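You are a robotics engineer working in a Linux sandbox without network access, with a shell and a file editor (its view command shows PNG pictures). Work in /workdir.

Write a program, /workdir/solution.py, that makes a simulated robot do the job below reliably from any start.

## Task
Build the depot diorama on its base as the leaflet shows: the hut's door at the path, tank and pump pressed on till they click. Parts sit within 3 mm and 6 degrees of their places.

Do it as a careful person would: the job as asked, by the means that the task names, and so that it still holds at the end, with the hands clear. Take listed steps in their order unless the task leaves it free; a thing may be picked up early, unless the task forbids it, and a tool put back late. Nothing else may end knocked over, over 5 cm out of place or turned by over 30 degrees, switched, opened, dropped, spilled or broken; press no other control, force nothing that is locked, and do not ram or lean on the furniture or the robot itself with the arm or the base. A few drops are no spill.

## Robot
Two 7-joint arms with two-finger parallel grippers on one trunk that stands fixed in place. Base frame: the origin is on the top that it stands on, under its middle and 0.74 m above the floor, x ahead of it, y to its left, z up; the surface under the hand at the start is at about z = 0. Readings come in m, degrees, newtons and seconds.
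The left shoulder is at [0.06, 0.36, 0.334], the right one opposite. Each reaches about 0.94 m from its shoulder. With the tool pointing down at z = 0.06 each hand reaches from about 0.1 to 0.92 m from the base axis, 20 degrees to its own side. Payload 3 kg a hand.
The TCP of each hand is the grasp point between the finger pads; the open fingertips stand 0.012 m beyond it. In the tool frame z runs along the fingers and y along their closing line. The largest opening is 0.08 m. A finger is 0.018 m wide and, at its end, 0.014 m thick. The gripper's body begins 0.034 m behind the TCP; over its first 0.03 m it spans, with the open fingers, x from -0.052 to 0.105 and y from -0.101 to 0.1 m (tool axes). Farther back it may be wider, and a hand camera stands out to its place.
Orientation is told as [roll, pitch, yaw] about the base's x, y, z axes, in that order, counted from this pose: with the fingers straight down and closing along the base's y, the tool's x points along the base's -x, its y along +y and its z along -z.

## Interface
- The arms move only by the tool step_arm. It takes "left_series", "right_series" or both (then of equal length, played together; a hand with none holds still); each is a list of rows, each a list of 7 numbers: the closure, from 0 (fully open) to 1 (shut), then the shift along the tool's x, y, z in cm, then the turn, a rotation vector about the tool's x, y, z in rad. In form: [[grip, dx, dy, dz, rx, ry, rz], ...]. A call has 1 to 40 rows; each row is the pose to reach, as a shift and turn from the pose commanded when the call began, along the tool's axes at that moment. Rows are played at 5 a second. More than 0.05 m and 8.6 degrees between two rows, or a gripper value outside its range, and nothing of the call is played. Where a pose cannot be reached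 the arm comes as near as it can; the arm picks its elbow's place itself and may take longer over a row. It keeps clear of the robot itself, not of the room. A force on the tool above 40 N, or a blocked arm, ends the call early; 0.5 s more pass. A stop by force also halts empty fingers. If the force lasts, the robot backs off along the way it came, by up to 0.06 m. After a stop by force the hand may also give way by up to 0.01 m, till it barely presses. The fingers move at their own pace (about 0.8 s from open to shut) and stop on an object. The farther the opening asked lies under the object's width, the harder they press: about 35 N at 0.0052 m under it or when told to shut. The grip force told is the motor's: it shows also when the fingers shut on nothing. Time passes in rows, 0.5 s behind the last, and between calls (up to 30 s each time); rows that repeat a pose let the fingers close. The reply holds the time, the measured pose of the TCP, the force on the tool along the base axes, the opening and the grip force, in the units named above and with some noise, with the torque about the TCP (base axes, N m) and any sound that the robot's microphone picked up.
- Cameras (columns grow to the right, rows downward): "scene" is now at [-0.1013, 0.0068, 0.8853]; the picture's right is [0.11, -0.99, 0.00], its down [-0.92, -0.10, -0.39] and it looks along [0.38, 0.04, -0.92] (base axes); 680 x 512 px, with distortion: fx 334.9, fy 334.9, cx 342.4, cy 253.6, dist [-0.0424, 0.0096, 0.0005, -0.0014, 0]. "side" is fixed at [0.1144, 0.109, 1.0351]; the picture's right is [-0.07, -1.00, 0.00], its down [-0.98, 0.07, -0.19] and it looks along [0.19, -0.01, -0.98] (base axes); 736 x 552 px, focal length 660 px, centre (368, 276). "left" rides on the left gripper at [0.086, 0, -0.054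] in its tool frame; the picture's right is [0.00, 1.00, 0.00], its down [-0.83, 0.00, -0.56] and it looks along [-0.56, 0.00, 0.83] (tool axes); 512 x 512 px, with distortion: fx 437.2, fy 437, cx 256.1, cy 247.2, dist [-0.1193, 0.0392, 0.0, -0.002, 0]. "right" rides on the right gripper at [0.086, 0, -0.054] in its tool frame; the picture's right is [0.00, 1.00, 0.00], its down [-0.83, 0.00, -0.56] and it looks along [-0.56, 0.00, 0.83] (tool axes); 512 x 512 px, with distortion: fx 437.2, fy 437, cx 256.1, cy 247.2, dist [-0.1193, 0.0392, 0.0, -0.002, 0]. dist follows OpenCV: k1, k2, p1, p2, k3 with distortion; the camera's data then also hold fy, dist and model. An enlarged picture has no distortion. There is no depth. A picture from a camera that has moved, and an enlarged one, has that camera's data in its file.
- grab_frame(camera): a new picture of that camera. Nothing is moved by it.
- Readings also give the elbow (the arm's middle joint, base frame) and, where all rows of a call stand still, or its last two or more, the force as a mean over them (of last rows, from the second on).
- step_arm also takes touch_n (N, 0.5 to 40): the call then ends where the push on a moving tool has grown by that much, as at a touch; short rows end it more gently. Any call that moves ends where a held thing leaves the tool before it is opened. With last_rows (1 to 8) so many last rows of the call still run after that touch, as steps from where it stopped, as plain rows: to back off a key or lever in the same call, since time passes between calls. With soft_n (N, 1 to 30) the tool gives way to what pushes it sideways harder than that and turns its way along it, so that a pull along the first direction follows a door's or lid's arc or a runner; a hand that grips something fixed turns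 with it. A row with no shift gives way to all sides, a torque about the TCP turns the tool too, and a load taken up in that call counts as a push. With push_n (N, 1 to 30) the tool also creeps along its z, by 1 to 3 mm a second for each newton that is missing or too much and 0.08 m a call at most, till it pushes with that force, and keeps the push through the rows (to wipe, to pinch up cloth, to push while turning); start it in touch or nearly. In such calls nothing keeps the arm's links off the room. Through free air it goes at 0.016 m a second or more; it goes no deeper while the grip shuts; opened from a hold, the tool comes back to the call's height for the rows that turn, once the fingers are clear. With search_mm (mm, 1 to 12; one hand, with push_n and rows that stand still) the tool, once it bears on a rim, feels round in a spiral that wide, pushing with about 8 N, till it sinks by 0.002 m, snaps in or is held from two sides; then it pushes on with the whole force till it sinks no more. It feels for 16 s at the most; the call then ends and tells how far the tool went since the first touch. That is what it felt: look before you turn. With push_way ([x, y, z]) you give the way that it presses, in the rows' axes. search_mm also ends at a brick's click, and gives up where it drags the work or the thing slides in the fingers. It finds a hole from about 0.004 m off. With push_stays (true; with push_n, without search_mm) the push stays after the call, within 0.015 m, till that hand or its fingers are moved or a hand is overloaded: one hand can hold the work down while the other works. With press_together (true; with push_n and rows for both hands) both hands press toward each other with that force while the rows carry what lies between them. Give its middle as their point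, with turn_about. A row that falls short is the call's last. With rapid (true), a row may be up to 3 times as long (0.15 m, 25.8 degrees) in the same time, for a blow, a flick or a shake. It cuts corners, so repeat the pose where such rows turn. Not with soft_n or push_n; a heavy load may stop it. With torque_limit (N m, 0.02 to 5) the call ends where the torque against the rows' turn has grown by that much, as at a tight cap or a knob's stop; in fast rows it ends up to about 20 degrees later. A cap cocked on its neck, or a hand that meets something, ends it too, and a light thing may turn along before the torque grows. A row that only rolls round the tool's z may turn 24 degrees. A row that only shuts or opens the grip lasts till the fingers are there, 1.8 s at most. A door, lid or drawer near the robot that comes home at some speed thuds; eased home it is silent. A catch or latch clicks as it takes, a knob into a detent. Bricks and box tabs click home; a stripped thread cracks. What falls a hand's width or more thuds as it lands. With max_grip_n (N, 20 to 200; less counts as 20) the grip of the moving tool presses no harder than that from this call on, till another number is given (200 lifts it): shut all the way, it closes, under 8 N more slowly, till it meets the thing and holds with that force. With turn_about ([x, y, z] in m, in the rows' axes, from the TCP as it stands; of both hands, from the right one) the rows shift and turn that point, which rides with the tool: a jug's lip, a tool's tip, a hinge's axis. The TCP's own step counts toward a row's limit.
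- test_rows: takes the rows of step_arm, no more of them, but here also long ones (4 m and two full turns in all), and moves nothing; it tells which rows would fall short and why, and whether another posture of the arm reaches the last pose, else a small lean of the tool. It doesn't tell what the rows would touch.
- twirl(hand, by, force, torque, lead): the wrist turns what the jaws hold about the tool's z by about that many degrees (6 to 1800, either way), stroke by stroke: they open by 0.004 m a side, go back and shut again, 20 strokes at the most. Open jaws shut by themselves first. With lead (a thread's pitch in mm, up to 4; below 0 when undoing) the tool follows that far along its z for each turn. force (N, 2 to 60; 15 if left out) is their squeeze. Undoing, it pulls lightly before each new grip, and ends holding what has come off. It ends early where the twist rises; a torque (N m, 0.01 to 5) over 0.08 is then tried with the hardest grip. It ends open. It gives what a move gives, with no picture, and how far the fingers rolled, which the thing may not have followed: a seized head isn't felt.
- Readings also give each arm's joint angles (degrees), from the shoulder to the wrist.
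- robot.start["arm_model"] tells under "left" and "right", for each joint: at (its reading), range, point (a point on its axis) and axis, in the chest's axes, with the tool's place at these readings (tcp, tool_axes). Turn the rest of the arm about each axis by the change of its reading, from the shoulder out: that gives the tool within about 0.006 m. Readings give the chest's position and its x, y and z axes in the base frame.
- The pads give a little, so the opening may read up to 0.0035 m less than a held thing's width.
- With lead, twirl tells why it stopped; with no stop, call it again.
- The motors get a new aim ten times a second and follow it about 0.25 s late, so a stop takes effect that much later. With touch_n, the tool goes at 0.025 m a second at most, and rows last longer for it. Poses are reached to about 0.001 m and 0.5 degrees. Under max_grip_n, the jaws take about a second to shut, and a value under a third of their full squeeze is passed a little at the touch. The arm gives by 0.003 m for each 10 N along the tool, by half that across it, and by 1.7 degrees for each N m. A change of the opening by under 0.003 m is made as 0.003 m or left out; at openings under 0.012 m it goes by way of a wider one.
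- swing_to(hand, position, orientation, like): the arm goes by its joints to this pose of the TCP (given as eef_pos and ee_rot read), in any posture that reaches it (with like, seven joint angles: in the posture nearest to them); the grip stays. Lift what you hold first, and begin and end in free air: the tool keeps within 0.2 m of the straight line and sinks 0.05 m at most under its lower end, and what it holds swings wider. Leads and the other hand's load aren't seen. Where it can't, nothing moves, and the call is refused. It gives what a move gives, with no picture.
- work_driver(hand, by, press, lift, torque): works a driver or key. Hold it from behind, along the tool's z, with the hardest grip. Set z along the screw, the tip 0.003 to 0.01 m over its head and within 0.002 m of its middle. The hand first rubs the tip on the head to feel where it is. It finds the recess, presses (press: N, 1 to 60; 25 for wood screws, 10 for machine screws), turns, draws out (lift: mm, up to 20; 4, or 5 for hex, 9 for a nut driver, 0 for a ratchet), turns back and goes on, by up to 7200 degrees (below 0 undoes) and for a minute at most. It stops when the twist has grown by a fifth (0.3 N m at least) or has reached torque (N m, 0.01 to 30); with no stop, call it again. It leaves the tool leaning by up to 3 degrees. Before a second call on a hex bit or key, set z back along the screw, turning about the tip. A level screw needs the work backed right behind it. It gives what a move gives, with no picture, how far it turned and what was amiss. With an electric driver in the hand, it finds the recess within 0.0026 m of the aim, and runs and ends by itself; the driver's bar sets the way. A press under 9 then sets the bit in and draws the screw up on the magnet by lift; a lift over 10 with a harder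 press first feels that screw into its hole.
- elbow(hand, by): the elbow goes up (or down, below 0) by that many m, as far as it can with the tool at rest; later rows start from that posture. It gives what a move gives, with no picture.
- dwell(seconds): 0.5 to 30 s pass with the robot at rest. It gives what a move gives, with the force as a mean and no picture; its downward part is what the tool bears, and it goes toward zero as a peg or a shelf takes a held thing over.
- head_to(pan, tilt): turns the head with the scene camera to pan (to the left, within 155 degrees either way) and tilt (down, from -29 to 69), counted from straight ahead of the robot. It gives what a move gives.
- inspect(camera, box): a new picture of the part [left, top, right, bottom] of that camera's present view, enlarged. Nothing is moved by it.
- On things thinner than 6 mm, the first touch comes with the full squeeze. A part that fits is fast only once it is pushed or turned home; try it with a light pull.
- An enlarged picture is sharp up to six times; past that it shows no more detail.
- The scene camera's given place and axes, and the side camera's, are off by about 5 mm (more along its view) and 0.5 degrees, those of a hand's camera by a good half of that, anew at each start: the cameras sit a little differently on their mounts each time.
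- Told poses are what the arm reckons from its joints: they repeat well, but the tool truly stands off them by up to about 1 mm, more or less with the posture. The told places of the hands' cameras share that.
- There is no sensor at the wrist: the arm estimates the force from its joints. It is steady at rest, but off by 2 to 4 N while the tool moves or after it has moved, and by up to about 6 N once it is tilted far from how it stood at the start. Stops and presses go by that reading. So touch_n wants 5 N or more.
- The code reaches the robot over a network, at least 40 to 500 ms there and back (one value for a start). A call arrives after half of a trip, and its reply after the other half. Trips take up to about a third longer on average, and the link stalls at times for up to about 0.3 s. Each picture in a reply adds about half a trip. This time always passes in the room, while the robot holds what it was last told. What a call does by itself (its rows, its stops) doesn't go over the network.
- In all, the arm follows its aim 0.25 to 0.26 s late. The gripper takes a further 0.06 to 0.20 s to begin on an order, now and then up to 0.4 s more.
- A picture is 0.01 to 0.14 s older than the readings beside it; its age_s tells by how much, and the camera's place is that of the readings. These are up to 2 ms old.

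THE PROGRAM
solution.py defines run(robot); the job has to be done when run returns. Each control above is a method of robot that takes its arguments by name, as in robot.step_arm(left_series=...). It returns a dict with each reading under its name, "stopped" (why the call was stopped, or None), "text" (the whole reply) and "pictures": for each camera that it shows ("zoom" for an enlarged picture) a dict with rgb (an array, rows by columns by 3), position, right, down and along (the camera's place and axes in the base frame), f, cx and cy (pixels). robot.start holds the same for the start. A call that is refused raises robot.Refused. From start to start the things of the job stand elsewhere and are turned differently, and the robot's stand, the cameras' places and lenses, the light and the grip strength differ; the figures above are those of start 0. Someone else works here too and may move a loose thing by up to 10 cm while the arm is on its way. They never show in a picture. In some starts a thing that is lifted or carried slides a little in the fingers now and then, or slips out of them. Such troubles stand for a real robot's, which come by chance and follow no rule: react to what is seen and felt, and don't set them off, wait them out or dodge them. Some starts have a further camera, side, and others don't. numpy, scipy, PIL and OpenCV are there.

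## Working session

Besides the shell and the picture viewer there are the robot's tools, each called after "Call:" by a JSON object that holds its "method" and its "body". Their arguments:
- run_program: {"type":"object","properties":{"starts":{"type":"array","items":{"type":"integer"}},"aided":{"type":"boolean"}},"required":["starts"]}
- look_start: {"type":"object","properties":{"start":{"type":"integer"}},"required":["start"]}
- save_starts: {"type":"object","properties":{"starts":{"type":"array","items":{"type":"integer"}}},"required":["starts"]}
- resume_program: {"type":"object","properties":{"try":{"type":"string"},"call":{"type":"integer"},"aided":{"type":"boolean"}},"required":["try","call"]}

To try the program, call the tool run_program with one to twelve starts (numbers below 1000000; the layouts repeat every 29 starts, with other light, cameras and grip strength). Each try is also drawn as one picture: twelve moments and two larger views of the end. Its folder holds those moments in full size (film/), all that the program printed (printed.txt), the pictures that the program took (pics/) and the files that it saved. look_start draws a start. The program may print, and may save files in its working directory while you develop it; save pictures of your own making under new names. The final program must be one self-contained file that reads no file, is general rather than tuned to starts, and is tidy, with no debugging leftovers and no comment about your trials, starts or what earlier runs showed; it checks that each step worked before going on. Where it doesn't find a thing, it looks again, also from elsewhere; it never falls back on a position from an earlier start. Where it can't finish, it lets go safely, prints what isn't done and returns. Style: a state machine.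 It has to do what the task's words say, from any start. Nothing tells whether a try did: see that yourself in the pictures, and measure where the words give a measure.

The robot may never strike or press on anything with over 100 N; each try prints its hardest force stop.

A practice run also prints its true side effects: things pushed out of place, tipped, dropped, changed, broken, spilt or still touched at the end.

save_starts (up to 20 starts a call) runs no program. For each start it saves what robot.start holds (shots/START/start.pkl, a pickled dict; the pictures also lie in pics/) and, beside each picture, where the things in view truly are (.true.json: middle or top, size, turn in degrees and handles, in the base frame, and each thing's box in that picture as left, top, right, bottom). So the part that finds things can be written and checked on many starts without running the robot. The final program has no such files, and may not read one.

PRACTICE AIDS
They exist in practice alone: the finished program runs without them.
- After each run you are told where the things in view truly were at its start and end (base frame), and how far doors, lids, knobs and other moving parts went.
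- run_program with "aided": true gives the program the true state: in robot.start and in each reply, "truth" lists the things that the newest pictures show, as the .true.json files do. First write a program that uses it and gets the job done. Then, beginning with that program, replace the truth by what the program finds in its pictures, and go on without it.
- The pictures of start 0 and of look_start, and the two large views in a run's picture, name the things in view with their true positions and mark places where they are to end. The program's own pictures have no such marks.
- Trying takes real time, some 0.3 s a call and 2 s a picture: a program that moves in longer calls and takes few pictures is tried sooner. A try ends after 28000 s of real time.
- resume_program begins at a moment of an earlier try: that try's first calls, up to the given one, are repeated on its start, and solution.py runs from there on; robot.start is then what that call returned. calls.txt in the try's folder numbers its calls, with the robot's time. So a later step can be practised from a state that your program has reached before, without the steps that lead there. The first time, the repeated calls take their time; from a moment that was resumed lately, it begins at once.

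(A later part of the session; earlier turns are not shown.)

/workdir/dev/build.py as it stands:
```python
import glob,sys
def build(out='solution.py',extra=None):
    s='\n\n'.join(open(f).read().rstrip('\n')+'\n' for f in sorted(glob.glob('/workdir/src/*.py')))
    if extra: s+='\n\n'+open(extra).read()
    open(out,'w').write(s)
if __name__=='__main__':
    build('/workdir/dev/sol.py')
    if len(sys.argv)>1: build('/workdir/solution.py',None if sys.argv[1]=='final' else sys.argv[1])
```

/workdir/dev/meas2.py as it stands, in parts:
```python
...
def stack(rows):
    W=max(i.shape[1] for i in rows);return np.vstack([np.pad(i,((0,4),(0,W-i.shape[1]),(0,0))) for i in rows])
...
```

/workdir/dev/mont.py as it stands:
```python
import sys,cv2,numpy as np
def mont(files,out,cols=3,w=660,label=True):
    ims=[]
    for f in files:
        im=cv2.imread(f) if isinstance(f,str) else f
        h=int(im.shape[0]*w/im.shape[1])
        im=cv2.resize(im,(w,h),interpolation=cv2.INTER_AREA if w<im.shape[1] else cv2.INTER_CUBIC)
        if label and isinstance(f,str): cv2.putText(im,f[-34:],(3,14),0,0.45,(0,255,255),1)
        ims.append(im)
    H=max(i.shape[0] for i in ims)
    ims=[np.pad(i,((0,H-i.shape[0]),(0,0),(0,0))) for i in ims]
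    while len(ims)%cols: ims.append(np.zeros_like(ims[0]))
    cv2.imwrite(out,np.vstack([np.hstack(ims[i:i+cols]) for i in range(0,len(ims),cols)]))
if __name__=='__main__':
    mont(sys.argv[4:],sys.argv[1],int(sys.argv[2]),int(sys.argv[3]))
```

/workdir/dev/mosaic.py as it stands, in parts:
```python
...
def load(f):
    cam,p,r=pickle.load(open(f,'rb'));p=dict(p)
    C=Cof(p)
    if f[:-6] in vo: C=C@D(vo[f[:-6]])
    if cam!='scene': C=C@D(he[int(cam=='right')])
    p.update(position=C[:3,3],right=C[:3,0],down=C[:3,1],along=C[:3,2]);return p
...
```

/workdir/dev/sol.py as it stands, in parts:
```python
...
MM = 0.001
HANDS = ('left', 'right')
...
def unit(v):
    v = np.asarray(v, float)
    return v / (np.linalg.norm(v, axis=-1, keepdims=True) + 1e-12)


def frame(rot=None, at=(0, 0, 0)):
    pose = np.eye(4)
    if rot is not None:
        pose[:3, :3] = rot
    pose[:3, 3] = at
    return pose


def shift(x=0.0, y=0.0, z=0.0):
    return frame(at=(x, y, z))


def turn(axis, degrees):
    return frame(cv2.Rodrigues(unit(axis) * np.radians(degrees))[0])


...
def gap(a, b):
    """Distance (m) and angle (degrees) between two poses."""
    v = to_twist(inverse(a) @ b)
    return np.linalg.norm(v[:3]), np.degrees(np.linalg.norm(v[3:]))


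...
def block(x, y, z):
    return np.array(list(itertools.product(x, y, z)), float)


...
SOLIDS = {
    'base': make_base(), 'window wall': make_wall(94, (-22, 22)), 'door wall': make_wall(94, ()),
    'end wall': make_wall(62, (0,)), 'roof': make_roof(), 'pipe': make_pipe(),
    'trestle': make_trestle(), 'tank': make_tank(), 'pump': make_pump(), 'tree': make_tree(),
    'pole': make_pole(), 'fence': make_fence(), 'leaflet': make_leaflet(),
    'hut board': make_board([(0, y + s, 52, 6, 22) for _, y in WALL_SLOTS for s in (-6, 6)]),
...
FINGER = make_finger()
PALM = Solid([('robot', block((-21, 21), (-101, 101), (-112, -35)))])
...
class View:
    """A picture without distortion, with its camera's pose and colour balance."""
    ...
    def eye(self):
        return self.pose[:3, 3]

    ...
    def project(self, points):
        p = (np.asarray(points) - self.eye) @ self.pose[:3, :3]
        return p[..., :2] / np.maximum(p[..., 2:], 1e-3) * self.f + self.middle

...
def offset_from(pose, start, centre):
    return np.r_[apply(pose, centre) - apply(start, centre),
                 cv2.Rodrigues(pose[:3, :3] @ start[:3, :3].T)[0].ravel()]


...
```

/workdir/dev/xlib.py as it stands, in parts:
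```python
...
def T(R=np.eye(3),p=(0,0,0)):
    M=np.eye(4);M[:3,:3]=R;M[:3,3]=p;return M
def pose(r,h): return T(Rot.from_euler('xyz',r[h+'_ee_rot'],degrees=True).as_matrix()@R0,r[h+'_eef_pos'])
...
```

View /tmp/m1.png

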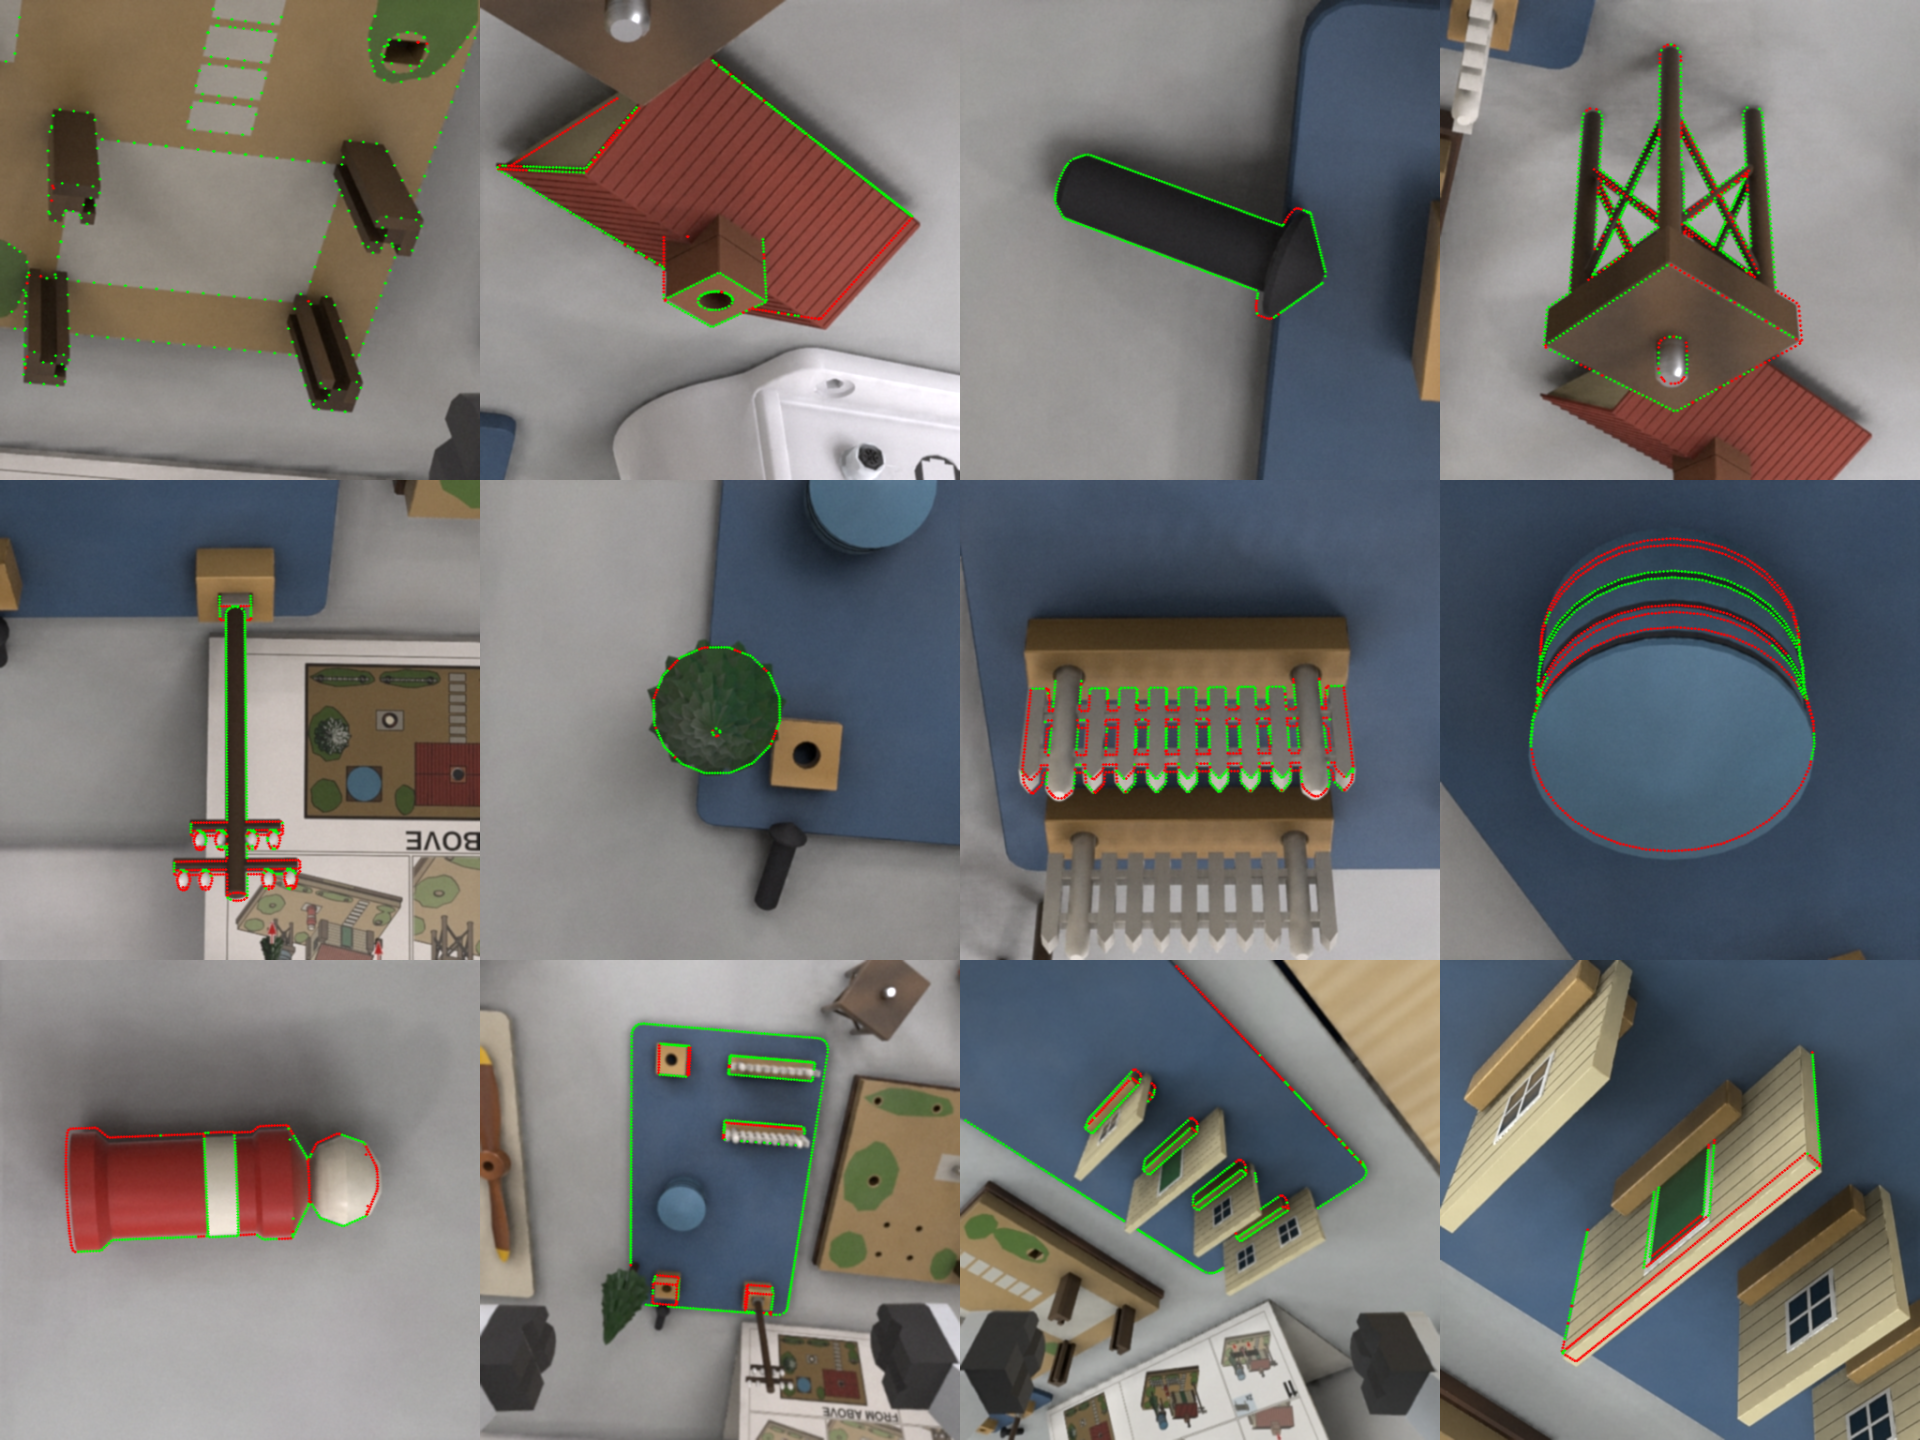

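```bash
cd /workdir
cat > src/d_arm.py <<'E'
# ---------------------------------------------------------- the robot's body

DOWN = np.diag([-1.0, 1.0, -1.0])
UPPER_ARM, ELBOW_SET, FOREARM, WRIST_SET, TOOL_LENGTH = 0.316, 0.0825, 0.384, 0.088, 0.207
LINKS = ((0, 0, 0), (0, 0, -90), (0, UPPER_ARM, 90), (ELBOW_SET, 0, 90),
         (-ELBOW_SET, FOREARM, -90), (0, 0, 90), (WRIST_SET, 0, 90))
LINK_FRAMES = [turn(X, twist) @ shift(a, 0, d) for a, d, twist in LINKS]
FLANGE = shift(z=TOOL_LENGTH) @ turn(Z, 180)

# Balls that cover the robot: link (0 the stand, 8 the tool), centre and radius in mm.
BALLS = np.array(
    [(0, x, y, z, r) for x, y, z, r in ((0, 0, -290, 76), (0, 0, -230, 66), (-60, 0, -270, 72),
                                        (-110, 45, -300, 52), (-110, -45, -300, 52))]
    + [(1, 0, 0, -175, 59), (1, 0, -15, -125, 59), (1, 0, -45, -65, 59), (1, 0, -75, 0, 60), (1, 0, -25, 0, 58),
       (2, 0, 0, 25, 58), (2, 0, 0, 75, 60), (2, 0, -65, 45, 59), (2, 0, -120, 15, 59), (2, 0, -170, 0, 58),
       (3, 0, 0, -100, 58), (3, 35, 25, -50, 58), (3, 82, 60, 0, 55), (3, 82, 15, 0, 53),
       (4, 0, 0, 15, 53), (4, 0, 0, 60, 55), (4, -45, 45, 30, 58), (4, -82, 95, 0, 58),
       (5, 0, 0, -235, 58), (5, 0, 30, -195, 50), (5, 0, 68, -150, 36), (5, 0, 85, -110, 31),
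       (5, 0, 90, -65, 34), (5, 0, 82, 0, 52), (5, 0, 40, 0, 48),
       (6, 0, 0, 5, 49), (6, 45, 5, 0, 47), (6, 88, 35, 0, 48), (6, 88, -15, 0, 46),
       (8, 0, 0, -138, 48), (8, 0, 62, -132, 30), (8, 0, -62, -132, 30)]
    + [(8, 0, y, z, 28) for y in (-80, -40, 0, 40, 80) for z in (-55, -90)]
    + [(8, -39, 0, -64, 27), (8, 93, 0, -68, 23), (8, 55, 0, -86, 18)], float)
BALL_LINK, BALL_AT, BALL_SIZE = BALLS[:, 0].astype(int), BALLS[:, 1:4] * MM, BALLS[:, 4] * MM
HAND_BALLS = (BALL_LINK == 8) & (BALL_AT[:, 2] > -0.11)
BALL_PAIRS = np.array([(i, j) for i, j in itertools.combinations(range(len(BALLS)), 2)
                       if (BALL_LINK[i] <= 2 and BALL_LINK[j] >= 5 and (BALL_LINK[j] > 5 or BALL_AT[j, 2] > -0.16))
                       or (BALL_LINK[i] == 5 and HAND_BALLS[j])])

# Boxes that cover the hand, as low and high corners in the tool's frame.
HAND_BOXES = np.array([((-22, -102, -65), (22, 102, -34)), ((-31, -104, -115), (31, 104, -65)),
                       ((-53, -18, -83), (-22, 18, -45)), ((74, -16, -86), (111, 16, -51)),
                       ((28, -8, -102), (80, 8, -70)), ((-45, -45, -170), (45, 45, -108))]) * MM
FINGER_BOXES = np.array([((-9, 0, -9), (9, 14.5, 12)), ((-10, 7, -18), (10, 21, -9)),
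                         ((-10.5, 11, -35), (10.5, 27, -18))]) * MM


def hand_boxes(narrow, wide):
    """The hand with the room that its fingers sweep between two openings."""
    finger = FINGER_BOXES + np.array([[0, narrow / 2, 0], [0, wide / 2, 0]])
    mirrored = finger * [1, -1, 1]
    mirrored[:, :, 1] = mirrored[:, ::-1, 1].copy()
    return np.vstack([HAND_BOXES, finger, mirrored])


def box_corners(boxes):
    return np.vstack([block(*box.T) for box in boxes])


def box_distances(boxes, points):
    """For each box, how near the nearest point is; below 0 inside."""
    if not len(points):
        return np.full(len(boxes), 1.0)
    beyond = np.abs(points.T[None] - boxes.mean(1)[:, :, None]) - (boxes[:, 1] - boxes[:, 0])[:, :, None] / 2
    outside = np.maximum(beyond, 0)
    return (np.sqrt((outside * outside).sum(1)) + np.minimum(beyond.max(1), 0)).min(1)


def hand_bodies(tool, opening):
    """The hand as its own camera sees it."""
    return [(FINGER, tool @ turn(Z, side) @ shift(y=opening / 2)) for side in (0, 180)] + [(PALM, tool)]


def signed_angle(a, b, axis):
    return np.arctan2((np.cross(a, b) * axis).sum(-1), (a * b).sum(-1))


class Arm:
    """Kinematics of one arm. Postures are in radians, counted alike for both arms."""

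    def __init__(self, hand, start):
        model = start['arm_model'][hand]
        self.shoulder = np.array(start['chest position']) + model['point'][0]
        side = model['axis'][0][2]
        self.sign = np.array([side, 1, side, -1, side, -1, side])
        self.zero = np.radians([0, 0, 0, 0, 0, 180, 0])
        self.low, self.high = np.sort(self.posture(np.transpose(model['range'])), axis=0)

    def posture(self, reading):
        return np.radians(reading) * self.sign + self.zero

    def reading(self, posture):
        return np.degrees((posture - self.zero) * self.sign)

    def frames(self, postures):
        postures = np.atleast_2d(postures)
        chain = [np.tile(frame(at=self.shoulder), (len(postures), 1, 1))]
        for link, angle in zip(LINK_FRAMES, postures.T):
            joint = np.tile(np.eye(4), (len(postures), 1, 1))
            joint[:, 0, 0] = joint[:, 1, 1] = np.cos(angle)
            joint[:, 1, 0] = np.sin(angle)
            joint[:, 0, 1] = -joint[:, 1, 0]
            chain.append(chain[-1] @ (link @ joint))
        return np.stack(chain + [chain[-1] @ FLANGE], 1)

    def tool(self, posture):
        return self.frames(posture)[0, -1]

    def balls(self, frames):
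        links = frames[:, BALL_LINK]
        return np.einsum('nbij,bj->nbi', links[..., :3, :3], BALL_AT) + links[..., :3, 3]

    def spare(self, postures):
        """How far the joints are from their stops, at the least."""
        return np.minimum(postures - self.low, self.high - postures).min(-1)

    def solve(self, tool, step=8.0):
        """Postures that reach a pose, for every so many degrees of the last joint."""
        last = np.tile(np.arange(self.low[6] + 0.05, self.high[6], np.radians(step)), 2)
        branch = np.repeat([-1.0, 1.0], len(last) // 2)
        along = tool[:3, 2]
        out = -np.outer(np.cos(last), tool[:3, 0]) + np.outer(np.sin(last), tool[:3, 1])
        axis6 = np.cross(out, -along)
        line = tool[:3, 3] - TOOL_LENGTH * along - WRIST_SET * out - self.shoulder
        span = np.linalg.norm(line, axis=1)
        line /= span[:, None]
        upper, lower = np.hypot(UPPER_ARM, ELBOW_SET), np.hypot(FOREARM, ELBOW_SET)
        with np.errstate(invalid='ignore', divide='ignore'):
            at_shoulder = np.arccos((upper ** 2 + span ** 2 - lower ** 2) / (2 * upper * span))
            at_wrist = np.arccos((lower ** 2 + span ** 2 - upper ** 2) / (2 * lower * span))
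            lean3 = (at_shoulder + np.arctan2(ELBOW_SET, UPPER_ARM))[:, None]
            lean5 = (at_wrist + np.arctan2(ELBOW_SET, FOREARM))[:, None]
            share = (axis6 * line).sum(1, keepdims=True)
            swivel = branch[:, None] * np.arccos(share / np.sqrt(1 - share ** 2) / np.tan(lean5))
        u = unit(axis6 - share * line)
        elbow = np.cos(swivel) * u + np.sin(swivel) * np.cross(line, u)
        axis3 = np.cos(lean3) * line + np.sin(lean3) * elbow
        axis5 = np.cos(lean5) * line - np.sin(lean5) * elbow
        axis4 = np.cross(line, elbow)
        postures = []
        for side in (1, -1):
            first = np.arctan2(side * axis3[:, 1], side * axis3[:, 0])
            axis2 = np.c_[-np.sin(first), np.cos(first), np.zeros(len(first))]
            postures.append(np.c_[first, side * np.arccos(np.clip(axis3[:, 2], -1, 1)),
                                  signed_angle(axis2, -axis4, axis3), -(lean3 + lean5),
                                  signed_angle(axis4, axis6, axis5),
                                  (signed_angle(axis5, -along, axis6) + 0.5) % (2 * np.pi) - 0.5, last])
        postures = np.vstack(postures)
        postures = postures[np.isfinite(postures).all(1)]
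        return postures[self.spare(postures) > 0.02]

    def follow(self, posture, tools):
        """The postures along which the arm passes these poses from a posture, or None."""
        passed = []
        for tool in tools:
            before = posture
            for _ in range(12):
                frames = self.frames(posture)[0]
                error = offset_from(tool, frames[-1], np.zeros(3))
                if np.abs(error).max() < 1e-4:
                    break
                axes = frames[1:8, :3, 2]
                jacobian = np.c_[np.cross(axes, frames[-1, :3, 3] - frames[1:8, :3, 3]), axes].T
                ease = np.clip(np.minimum(posture - self.low, self.high - posture) / 0.25, 0.02, 1) ** 2
                step = ease * (jacobian.T @ np.linalg.solve((jacobian * ease) @ jacobian.T + 1e-6 * np.eye(6), error))
                posture = np.clip(posture + step, self.low, self.high)
            else:
                return None
            if np.abs(posture - before).max() > 0.5:
                return None
            passed.append(posture)
        return np.array(passed)


def own_room(balls):
    """The least gap between the parts of one arm that could meet."""
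    i, j = BALL_PAIRS.T
    return (np.linalg.norm(balls[:, i] - balls[:, j], axis=-1) - BALL_SIZE[i] - BALL_SIZE[j]).min(1)
E
cat > dev/t_kin.py <<'E'
from viz import *
import glob
ims=[]
err=[]
for s in range(29):
    st=pickle.load(open(f'shots/{s}/start.pkl','rb'))
    v=View(st['pictures']['side']);im=v.rgb[...,::-1].copy()
    for h in HANDS:
        a=Arm(h,st);q=a.posture(st[h+'_joint angles']);M=a.tool(q)
        told=frame(Rotation.from_euler('xyz',st[h+'_ee_rot'],degrees=True).as_matrix()@DOWN,st[h+'_eef_pos'])
        S=a.solve(M,2);e=max(gap(a.tool(x),M)[0]+gap(a.tool(x),M)[1] for x in S[::7])
        b=a.balls(a.frames(q));err.append((*gap(M,told),e,np.abs(S-q).max(1).min(),own_room(b)[0]))
        for c,r in zip(b[0],BALL_SIZE):
            p=v.project(c);z=(c-v.eye)@v.pose[:3,2]
            if z>.1: cv2.circle(im,tuple(p.round().astype(int)),int(r*v.f/z),(0,0,255) if h=='left' else (255,0,0),1)
    if s in (4,6): ims.append(im)
np.set_printoptions(precision=4);err=np.array(err);print(err.max(0),err.min(0))
t=time.time();[a.solve(M) for _ in range(100)];print((time.time()-t)*10,'ms')
print({s:(pickle.load(open(f'shots/{s}/start.pkl','rb'))['chest position']) for s in (3,12,25)})
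mont(ims,'/tmp/m1.png',2,736)
E
python3 dev/build.py; python3 dev/t_kin.py
```

```text
[0.0015 0.1859 0.     1.2707 0.0656] [0.0001 0.0285 0.     0.0029 0.0485]
0.3823995590209961 ms
{3: [-0.0001, -0.0001, 0.3341], 12: [0.0, -0.0, 0.3339], 25: [-0.0, 0.0, 0.334]}
```

View /tmp/m1.png

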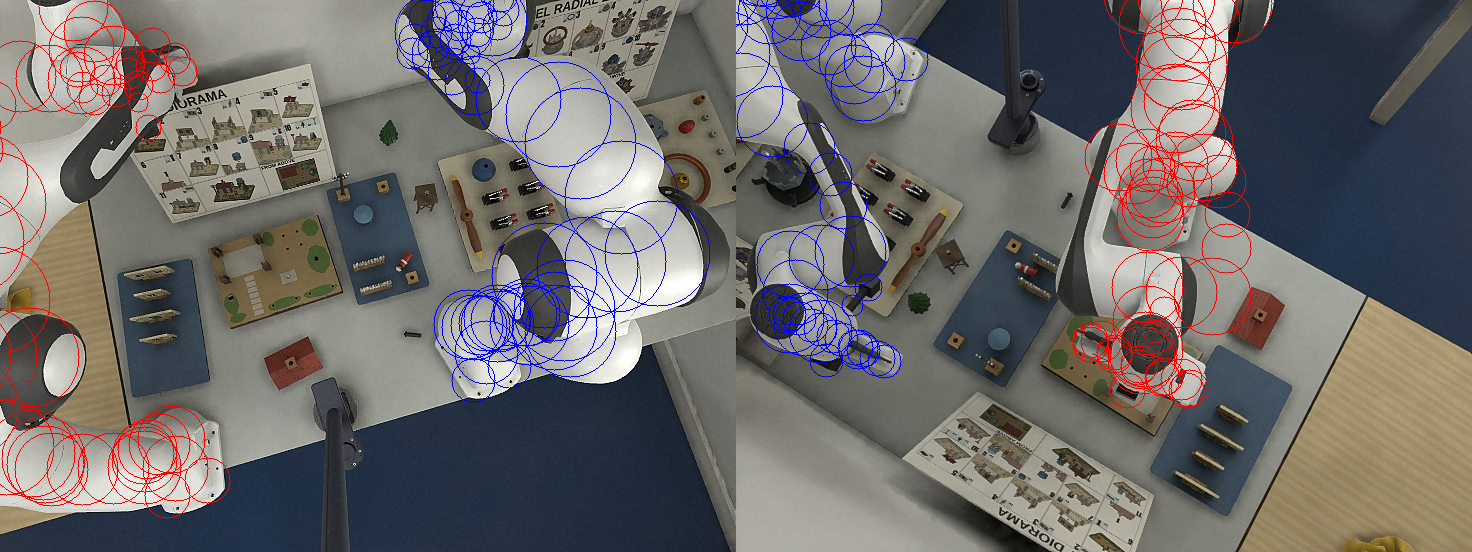

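```bash
cd /workdir; python3 - <<'E'
s=open('src/d_arm.py').read()
s=s.replace("""        self.low, self.high = np.sort(self.posture(np.transpose(model['range'])), axis=0)
""","""        self.low, self.high = np.sort(self.posture(np.transpose(model['range'])), axis=0)
        self.ball_at = BALL_AT * np.where(np.isin(BALL_LINK, (2, 4, 6))[:, None], (1, 1, side), (1, side, 1))
""").replace("links[..., :3, :3], BALL_AT)","links[..., :3, :3], self.ball_at)").replace("(8, 0, 62, -132, 30), (8, 0, -62, -132, 30)]","(8, 0, -62, -132, 30)]")
open('src/d_arm.py','w').write(s)
E
cat > dev/x_fine.py <<'E'
def run(robot):
    st=robot.start
    def P(r,h='left'): return frame(Rotation.from_euler('xyz',r[h+'_ee_rot'],degrees=True).as_matrix()@DOWN,r[h+'_eef_pos'])
    a=Arm('left',st)
    M=frame(DOWN,[0.36,0.2,0.2]);S=a.solve(M);S=S[np.argsort(-a.spare(S))]
    r=robot.swing_to(hand='right',position=[0.35,-0.45,0.35],orientation=[0,0,0])
    for q in (S[0],S[len(S)//2]):
        r=robot.swing_to(hand='left',position=M[:3,3].tolist(),orientation=[0,0,0],like=a.reading(q).tolist())
        print('like',a.reading(q).round(),'got',r['left_joint angles'],r['left_eef_pos'],r['left_ee_rot'],r['clock'])
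    r=robot.dwell(seconds=1);print(r['left_eef_pos'],r['left_ee_rot'],r['left_mean force'])
    for d in ([.01,0,0],[.01,0,0],[.01,0,0],[.02,0,0],[-.02,0,0],[-.02,0,0],[.05,0,0],[0,.02,0],[0,.02,0],[0,-.02,0],[0,-.05,0],[0,0,.03],[0,0,-.03],[0,0,0],[0,0,0],[0,0,0],[2,0,0],[0,0,0],[-2,0,0],[0,0,0]):
        r=robot.step_arm(left_series=[[0,*d,0,0,0]]);print(d,r['left_eef_pos'],r['left_ee_rot'],r['left_force'],r['left_joint angles'],r['clock'])
    for w in (.002,.002,-.002,-.002):
        r=robot.step_arm(left_series=[[0,0,0,0,0,0,w]]*2);print(w,r['left_eef_pos'],r['left_ee_rot'])
    r=robot.test_rows(left_series=[[0,0,0,2,0,0,0],[0,0,0,-90,0,0,0]]);print(r)
    # touch the base beside the pin with shut fingers
    r=robot.swing_to(hand='left',position=[0.31,0.07,0.12],orientation=[0,0,0])
    r=robot.step_arm(left_series=[[1,0,0,z,0,0,0] for z in (2,4,6,7,7)]);print(r['left_eef_pos'],r['left_force'])
    for i in range(2):
        r=robot.step_arm(left_series=[[1,0,0,z,0,0,0] for z in np.arange(1,16)*.15],touch_n=5);print(r['stopped'],r['left_eef_pos'],r['left_force'],r['clock'])
        r=robot.dwell(seconds=.5);print(r['left_eef_pos'],r['left_mean force'])
        r=robot.step_arm(left_series=[[1,0,0,0,0,0,0]]*2);print(r['left_eef_pos'],r['left_mean force'])
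        r=robot.step_arm(left_series=[[1,0,0,-1,0,0,0]]*2);print(r['left_eef_pos'],r['left_force'])
    r=robot.step_arm(left_series=[[1,0,0,.8,0,0,0]]*2)
    r=robot.step_arm(left_series=[[1,0,0,0,0,0,0]]*10,push_n=10);print(r['text'][:700])
    r=robot.step_arm(left_series=[[1,x,0,0,0,0,0] for x in (.1,.2,.3,.4,.4,.4)]);print(r['left_eef_pos'],r['left_force'])
    r=robot.step_arm(left_series=[[1,0,0,-4,0,0,0]]*2);print(r['left_eef_pos'],r['left_force'])
E
python3 dev/build.py dev/x_fine.py
```

```text
(no output)
```

Call:
{"method": "run_program", "body": {"starts": [0]}}

```text
start 0: the program ran to its end; ended at 57 s after 43 calls; force stops 0; side effects: none; picture: runs/008_start0/film.png
truly, at the start (base frame, m): diorama base middle [0.341, 0.143, 0.034], turned -98.0 degrees; door wall middle [0.353, 0.423, 0.036], turned -94.0 degrees; window wall middle [0.457, 0.416, 0.036], turned -94.0 degrees; end wall middle [0.302, 0.427, 0.036], turned -94.0 degrees; end wall middle [0.405, 0.42, 0.036], turned -94.0 degrees; hut roof middle [0.118, 0.164, 0.024], turned 141.0 degrees; stove pipe middle [0.491, -0.18, 0.011], turned 25.0 degrees; tower trestle middle [0.16, 0.008, 0.048], turned 146.0 degrees; telegraph pole middle [0.458, -0.071, 0.078], turned -95.0 degrees; fir tree middle [0.423, -0.205, 0.071], turned 12.0 degrees; picket fence middle [0.214, -0.064, 0.033], turned -95.0 degrees; picket fence middle [0.274, -0.069, 0.033], turned -95.0 degrees; water tank middle [0.342, -0.148, 0.029], turned 160.0 degrees; fuel pump middle [0.045, -0.116, 0.009], turned -166.0 degrees; diorama leaflet middle [0.622, 0.11, 0.133], turned -97.0 degrees; yard parts board middle [0.332, -0.112, 0.012], turned -95.0 degrees
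truly, at the end (base frame, m): diorama base middle [0.341, 0.143, 0.034], turned -98.0 degrees; door wall middle [0.353, 0.423, 0.036], turned -94.0 degrees; window wall middle [0.457, 0.416, 0.036], turned -94.0 degrees; end wall middle [0.302, 0.427, 0.036], turned -94.0 degrees; end wall middle [0.405, 0.42, 0.036], turned -94.0 degrees; hut roof middle [0.118, 0.164, 0.024], turned 141.0 degrees; stove pipe middle [0.491, -0.18, 0.011], turned 25.0 degrees; tower trestle middle [0.16, 0.008, 0.048], turned 146.0 degrees; telegraph pole middle [0.458, -0.071, 0.078], turned -95.0 degrees; fir tree middle [0.423, -0.205, 0.071], turned 12.0 degrees; picket fence middle [0.214, -0.064, 0.033], turned -95.0 degrees; picket fence middle [0.274, -0.069, 0.033], turned -95.0 degrees; water tank middle [0.342, -0.148, 0.029], turned 160.0 degrees; fuel pump middle [0.045, -0.116, 0.009], turned -166.0 degrees; yard parts board middle [0.332, -0.112, 0.012], turned -95.0 degrees; diorama leaflet middle [0.622, 0.11, 0.133], turned -97.0 degrees
 [0.3394, 0.1995, 0.1995] [0.1, -0.3, 0.0] [1.8, -2.1, 1.8] [64.3, -33.7, -40.7, 166.9, -31.6, 44.3, 52.4] 27.7
[0, 0, 0] [0.3396, 0.1993, 0.1997] [0.1, -0.2, 0.0] [1.9, -2.2, 1.7] [64.4, -33.7, -40.7, 166.8, -31.5, 44.3, 52.3] 28.5
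[-2, 0, 0] [0.3594, 0.1999, 0.1998] [0.1, -0.2, -0.1] [-2.3, -1.0, 2.6] [65.5, -30.3, -42.8, 164.0, -30.2, 43.2, 49.8] 29.4
[0, 0, 0] [0.3592, 0.2, 0.1999] [0.1, -0.3, 0.0] [-2.3, -0.9, 2.7] [65.4, -30.3, -42.7, 164.1, -30.3, 43.2, 49.9] 30.2
0.002 [0.3592, 0.2, 0.1999] [0.1, -0.2, 0.0]
0.002 [0.3592, 0.2, 0.1999] [0.1, -0.2, 0.0]
-0.002 [0.3591, 0.2, 0.1999] [0.1, -0.2, 0.0]
-0.002 [0.3591, 0.2, 0.1999] [0.1, -0.2, 0.0]
{'stopped': None, 'text': 'left hand would fall short: row 2 (row 2: the arm is stretched; short by 0.3 m and 0.0 degrees; no clear posture reaches the last pose from here)', 'left hand would fall short': 'row 2 (row 2: the arm is stretched; short by 0.3 m and 0.0 degrees; no clear posture reaches the last pose from here)', 'pictures': {}}
[0.3099, 0.0705, 0.0499] [0.3, -1.5, 3.6]
stopped in row 12 (left hand): the force on the tool changed by as much as was asked; the commanded pose now lies on the row's line, as far along as the tool got [0.3099, 0.0701, 0.0363] [-0.5, -0.7, 3.0] 41.1
[0.3099, 0.07, 0.0363] [-0.5, -0.64, 3.15]
[0.3099, 0.07, 0.0363] [-0.49, -0.79, 3.01]
[0.31, 0.07, 0.0466] [-1.3, -1.3, 1.0]
stopped in row 9 (left hand): the force on the tool changed by as much as was asked; the commanded pose now lies on the row's line, as far along as the tool got [0.3102, 0.07, 0.0363] [-2.3, -1.1, 4.1] 46.8
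[0.3103, 0.0699, 0.0363] [-2.38, -1.04, 4.35]
[0.3103, 0.0699, 0.0363] [-2.32, -1.07, 4.28]
[0.3102, 0.0698, 0.0457] [-2.5, -1.3, 1.1]
clock: 53.7
left_eef_pos: [0.31, 0.0699, 0.0362]
left_ee_rot: [-0.1, -0.1, 0.2]
left_force: [-3.1, 0.0, 9.1]
left_mean force: [-2.92, -0.1, 8.64]
left_torque: [0.2, -0.03, 0.05]
left_opening: 0.0
left_grasp_force: 25.1
left_joint angles: [56.6, 16.3, -4.8, 156.9, 11.2, 7.0, 41.2]
left_elbow: [0.1579, 0.2241, 0.614]
right_eef_pos: [0.3495, -0.4502, 0.3499]
right_ee_rot: [-0.1, 0.0, 0.2]
right_force: [-1.3, 0.2, 1.6]
right_mean force: [-1.23, 0.12, 1.64]
right_torque: [0.02, -0.02, -0.09]
right_opening: 0.08
right_grasp_force: 0.1
right_joint angles: [-19.7, -46.8, 2.2, 156.8, 1.6, 70.0, -19.0]
right_elbow: [-0.103, -0.2979, 0.6099]
left joints allow a turn about the tool's z of: [310.0, -120.
[0.308, 0.07, 0.0363] [3.3, 0.8, 7.8]
[0.3059, 0.07, 0.0737] [-0.9, -3.3, 1.6]
```

```bash
cd /workdir; head -22 runs/008_start0/printed.txt | cut -c1-170
```

```text
like [-83.  70. 106. 159. -68.  77.  76.] got [-83.6, 67.5, 106.5, 158.9, -66.7, 74.9, 75.5] [0.3604, 0.1999, 0.2001] [0.1, 0.0, 0.0] 6.1
like [ 69. -32. -47. 164. -33.  45.  52.] got [66.0, -30.5, -43.4, 164.0, -30.9, 43.3, 50.3] [0.3596, 0.2001, 0.2] [0.1, -0.3, 0.0] 11.7
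[0.3596, 0.2002, 0.2] [0.1, -0.2, 0.0] [0.59, -1.44, 2.01]
[0.01, 0, 0] [0.3596, 0.2002, 0.2] [0.1, -0.2, 0.0] [0.6, -1.4, 1.9] [66.0, -30.5, -43.4, 164.0, -30.8, 43.3, 50.2] 14.2
[0.01, 0, 0] [0.3596, 0.2002, 0.2] [0.1, -0.2, 0.0] [0.5, -1.6, 2.0] [66.0, -30.5, -43.4, 164.0, -30.8, 43.3, 50.2] 15.0
[0.01, 0, 0] [0.3596, 0.2002, 0.2] [0.1, -0.2, 0.0] [0.6, -1.4, 2.1] [66.0, -30.5, -43.4, 164.0, -30.8, 43.3, 50.2] 15.9
[0.02, 0, 0] [0.3596, 0.2002, 0.2] [0.1, -0.2, 0.0] [0.5, -1.5, 2.0] [66.0, -30.5, -43.4, 164.0, -30.8, 43.3, 50.2] 16.7
[-0.02, 0, 0] [0.3596, 0.2002, 0.2] [0.1, -0.2, 0.0] [0.6, -1.5, 2.0] [66.0, -30.5, -43.4, 164.0, -30.8, 43.3, 50.2] 17.6
[-0.02, 0, 0] [0.3596, 0.2002, 0.2] [0.1, -0.2, 0.0] [0.6, -1.4, 2.1] [66.0, -30.5, -43.4, 164.0, -30.8, 43.3, 50.2] 18.4
[0.05, 0, 0] [0.3596, 0.2002, 0.2] [0.1, -0.2, 0.0] [0.7, -1.4, 2.0] [66.0, -30.5, -43.4, 164.0, -30.8, 43.3, 50.2] 19.2
[0, 0.02, 0] [0.3596, 0.2002, 0.2] [0.1, -0.2, 0.0] [0.6, -1.3, 2.1] [66.0, -30.5, -43.4, 164.0, -30.8, 43.3, 50.2] 20.1
[0, 0.02, 0] [0.3596, 0.2002, 0.2] [0.1, -0.2, 0.0] [0.6, -1.4, 2.0] [66.0, -30.5, -43.4, 164.0, -30.8, 43.3, 50.2] 20.9
[0, -0.02, 0] [0.3596, 0.2002, 0.2] [0.1, -0.2, 0.0] [0.5, -1.5, 2.1] [66.0, -30.5, -43.4, 164.0, -30.8, 43.3, 50.2] 21.8
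[0, -0.05, 0] [0.3596, 0.2002, 0.2] [0.1, -0.2, 0.0] [0.6, -1.4, 2.1] [66.0, -30.5, -43.4, 164.0, -30.8, 43.3, 50.2] 22.6
[0, 0, 0.03] [0.3596, 0.2002, 0.2] [0.1, -0.2, 0.0] [0.6, -1.3, 2.1] [66.0, -30.5, -43.4, 164.0, -30.8, 43.3, 50.2] 23.4
[0, 0, -0.03] [0.3596, 0.2002, 0.2] [0.1, -0.2, 0.0] [0.7, -1.3, 2.1] [66.0, -30.5, -43.4, 164.0, -30.8, 43.3, 50.2] 24.3
[0, 0, 0] [0.3596, 0.2002, 0.2] [0.1, -0.2, 0.0] [0.6, -1.5, 2.0] [66.0, -30.5, -43.4, 164.0, -30.8, 43.3, 50.2] 25.1
[0, 0, 0] [0.3596, 0.2002, 0.2] [0.1, -0.2, 0.0] [0.7, -1.4, 2.1] [66.0, -30.5, -43.4, 164.0, -30.8, 43.3, 50.2] 26.0
[0, 0, 0] [0.3596, 0.2002, 0.2] [0.1, -0.2, 0.0] [0.6, -1.3, 2.0] [66.0, -30.5, -43.4, 164.0, -30.8, 43.3, 50.2] 26.8
[2, 0, 0] [0.3394, 0.1995, 0.1995] [0.1, -0.3, 0.0] [1.8, -2.1, 1.8] [64.3, -33.7, -40.7, 166.9, -31.6, 44.3, 52.4] 27.7
[0, 0, 0] [0.3396, 0.1993, 0.1997] [0.1, -0.2, 0.0] [1.9, -2.2, 1.7] [64.4, -33.7, -40.7, 166.8, -31.5, 44.3, 52.3] 28.5
[-2, 0, 0] [0.3594, 0.1999, 0.1998] [0.1, -0.2, -0.1] [-2.3, -1.0, 2.6] [65.5, -30.3, -42.8, 164.0, -30.2, 43.2, 49.8] 29.4
```

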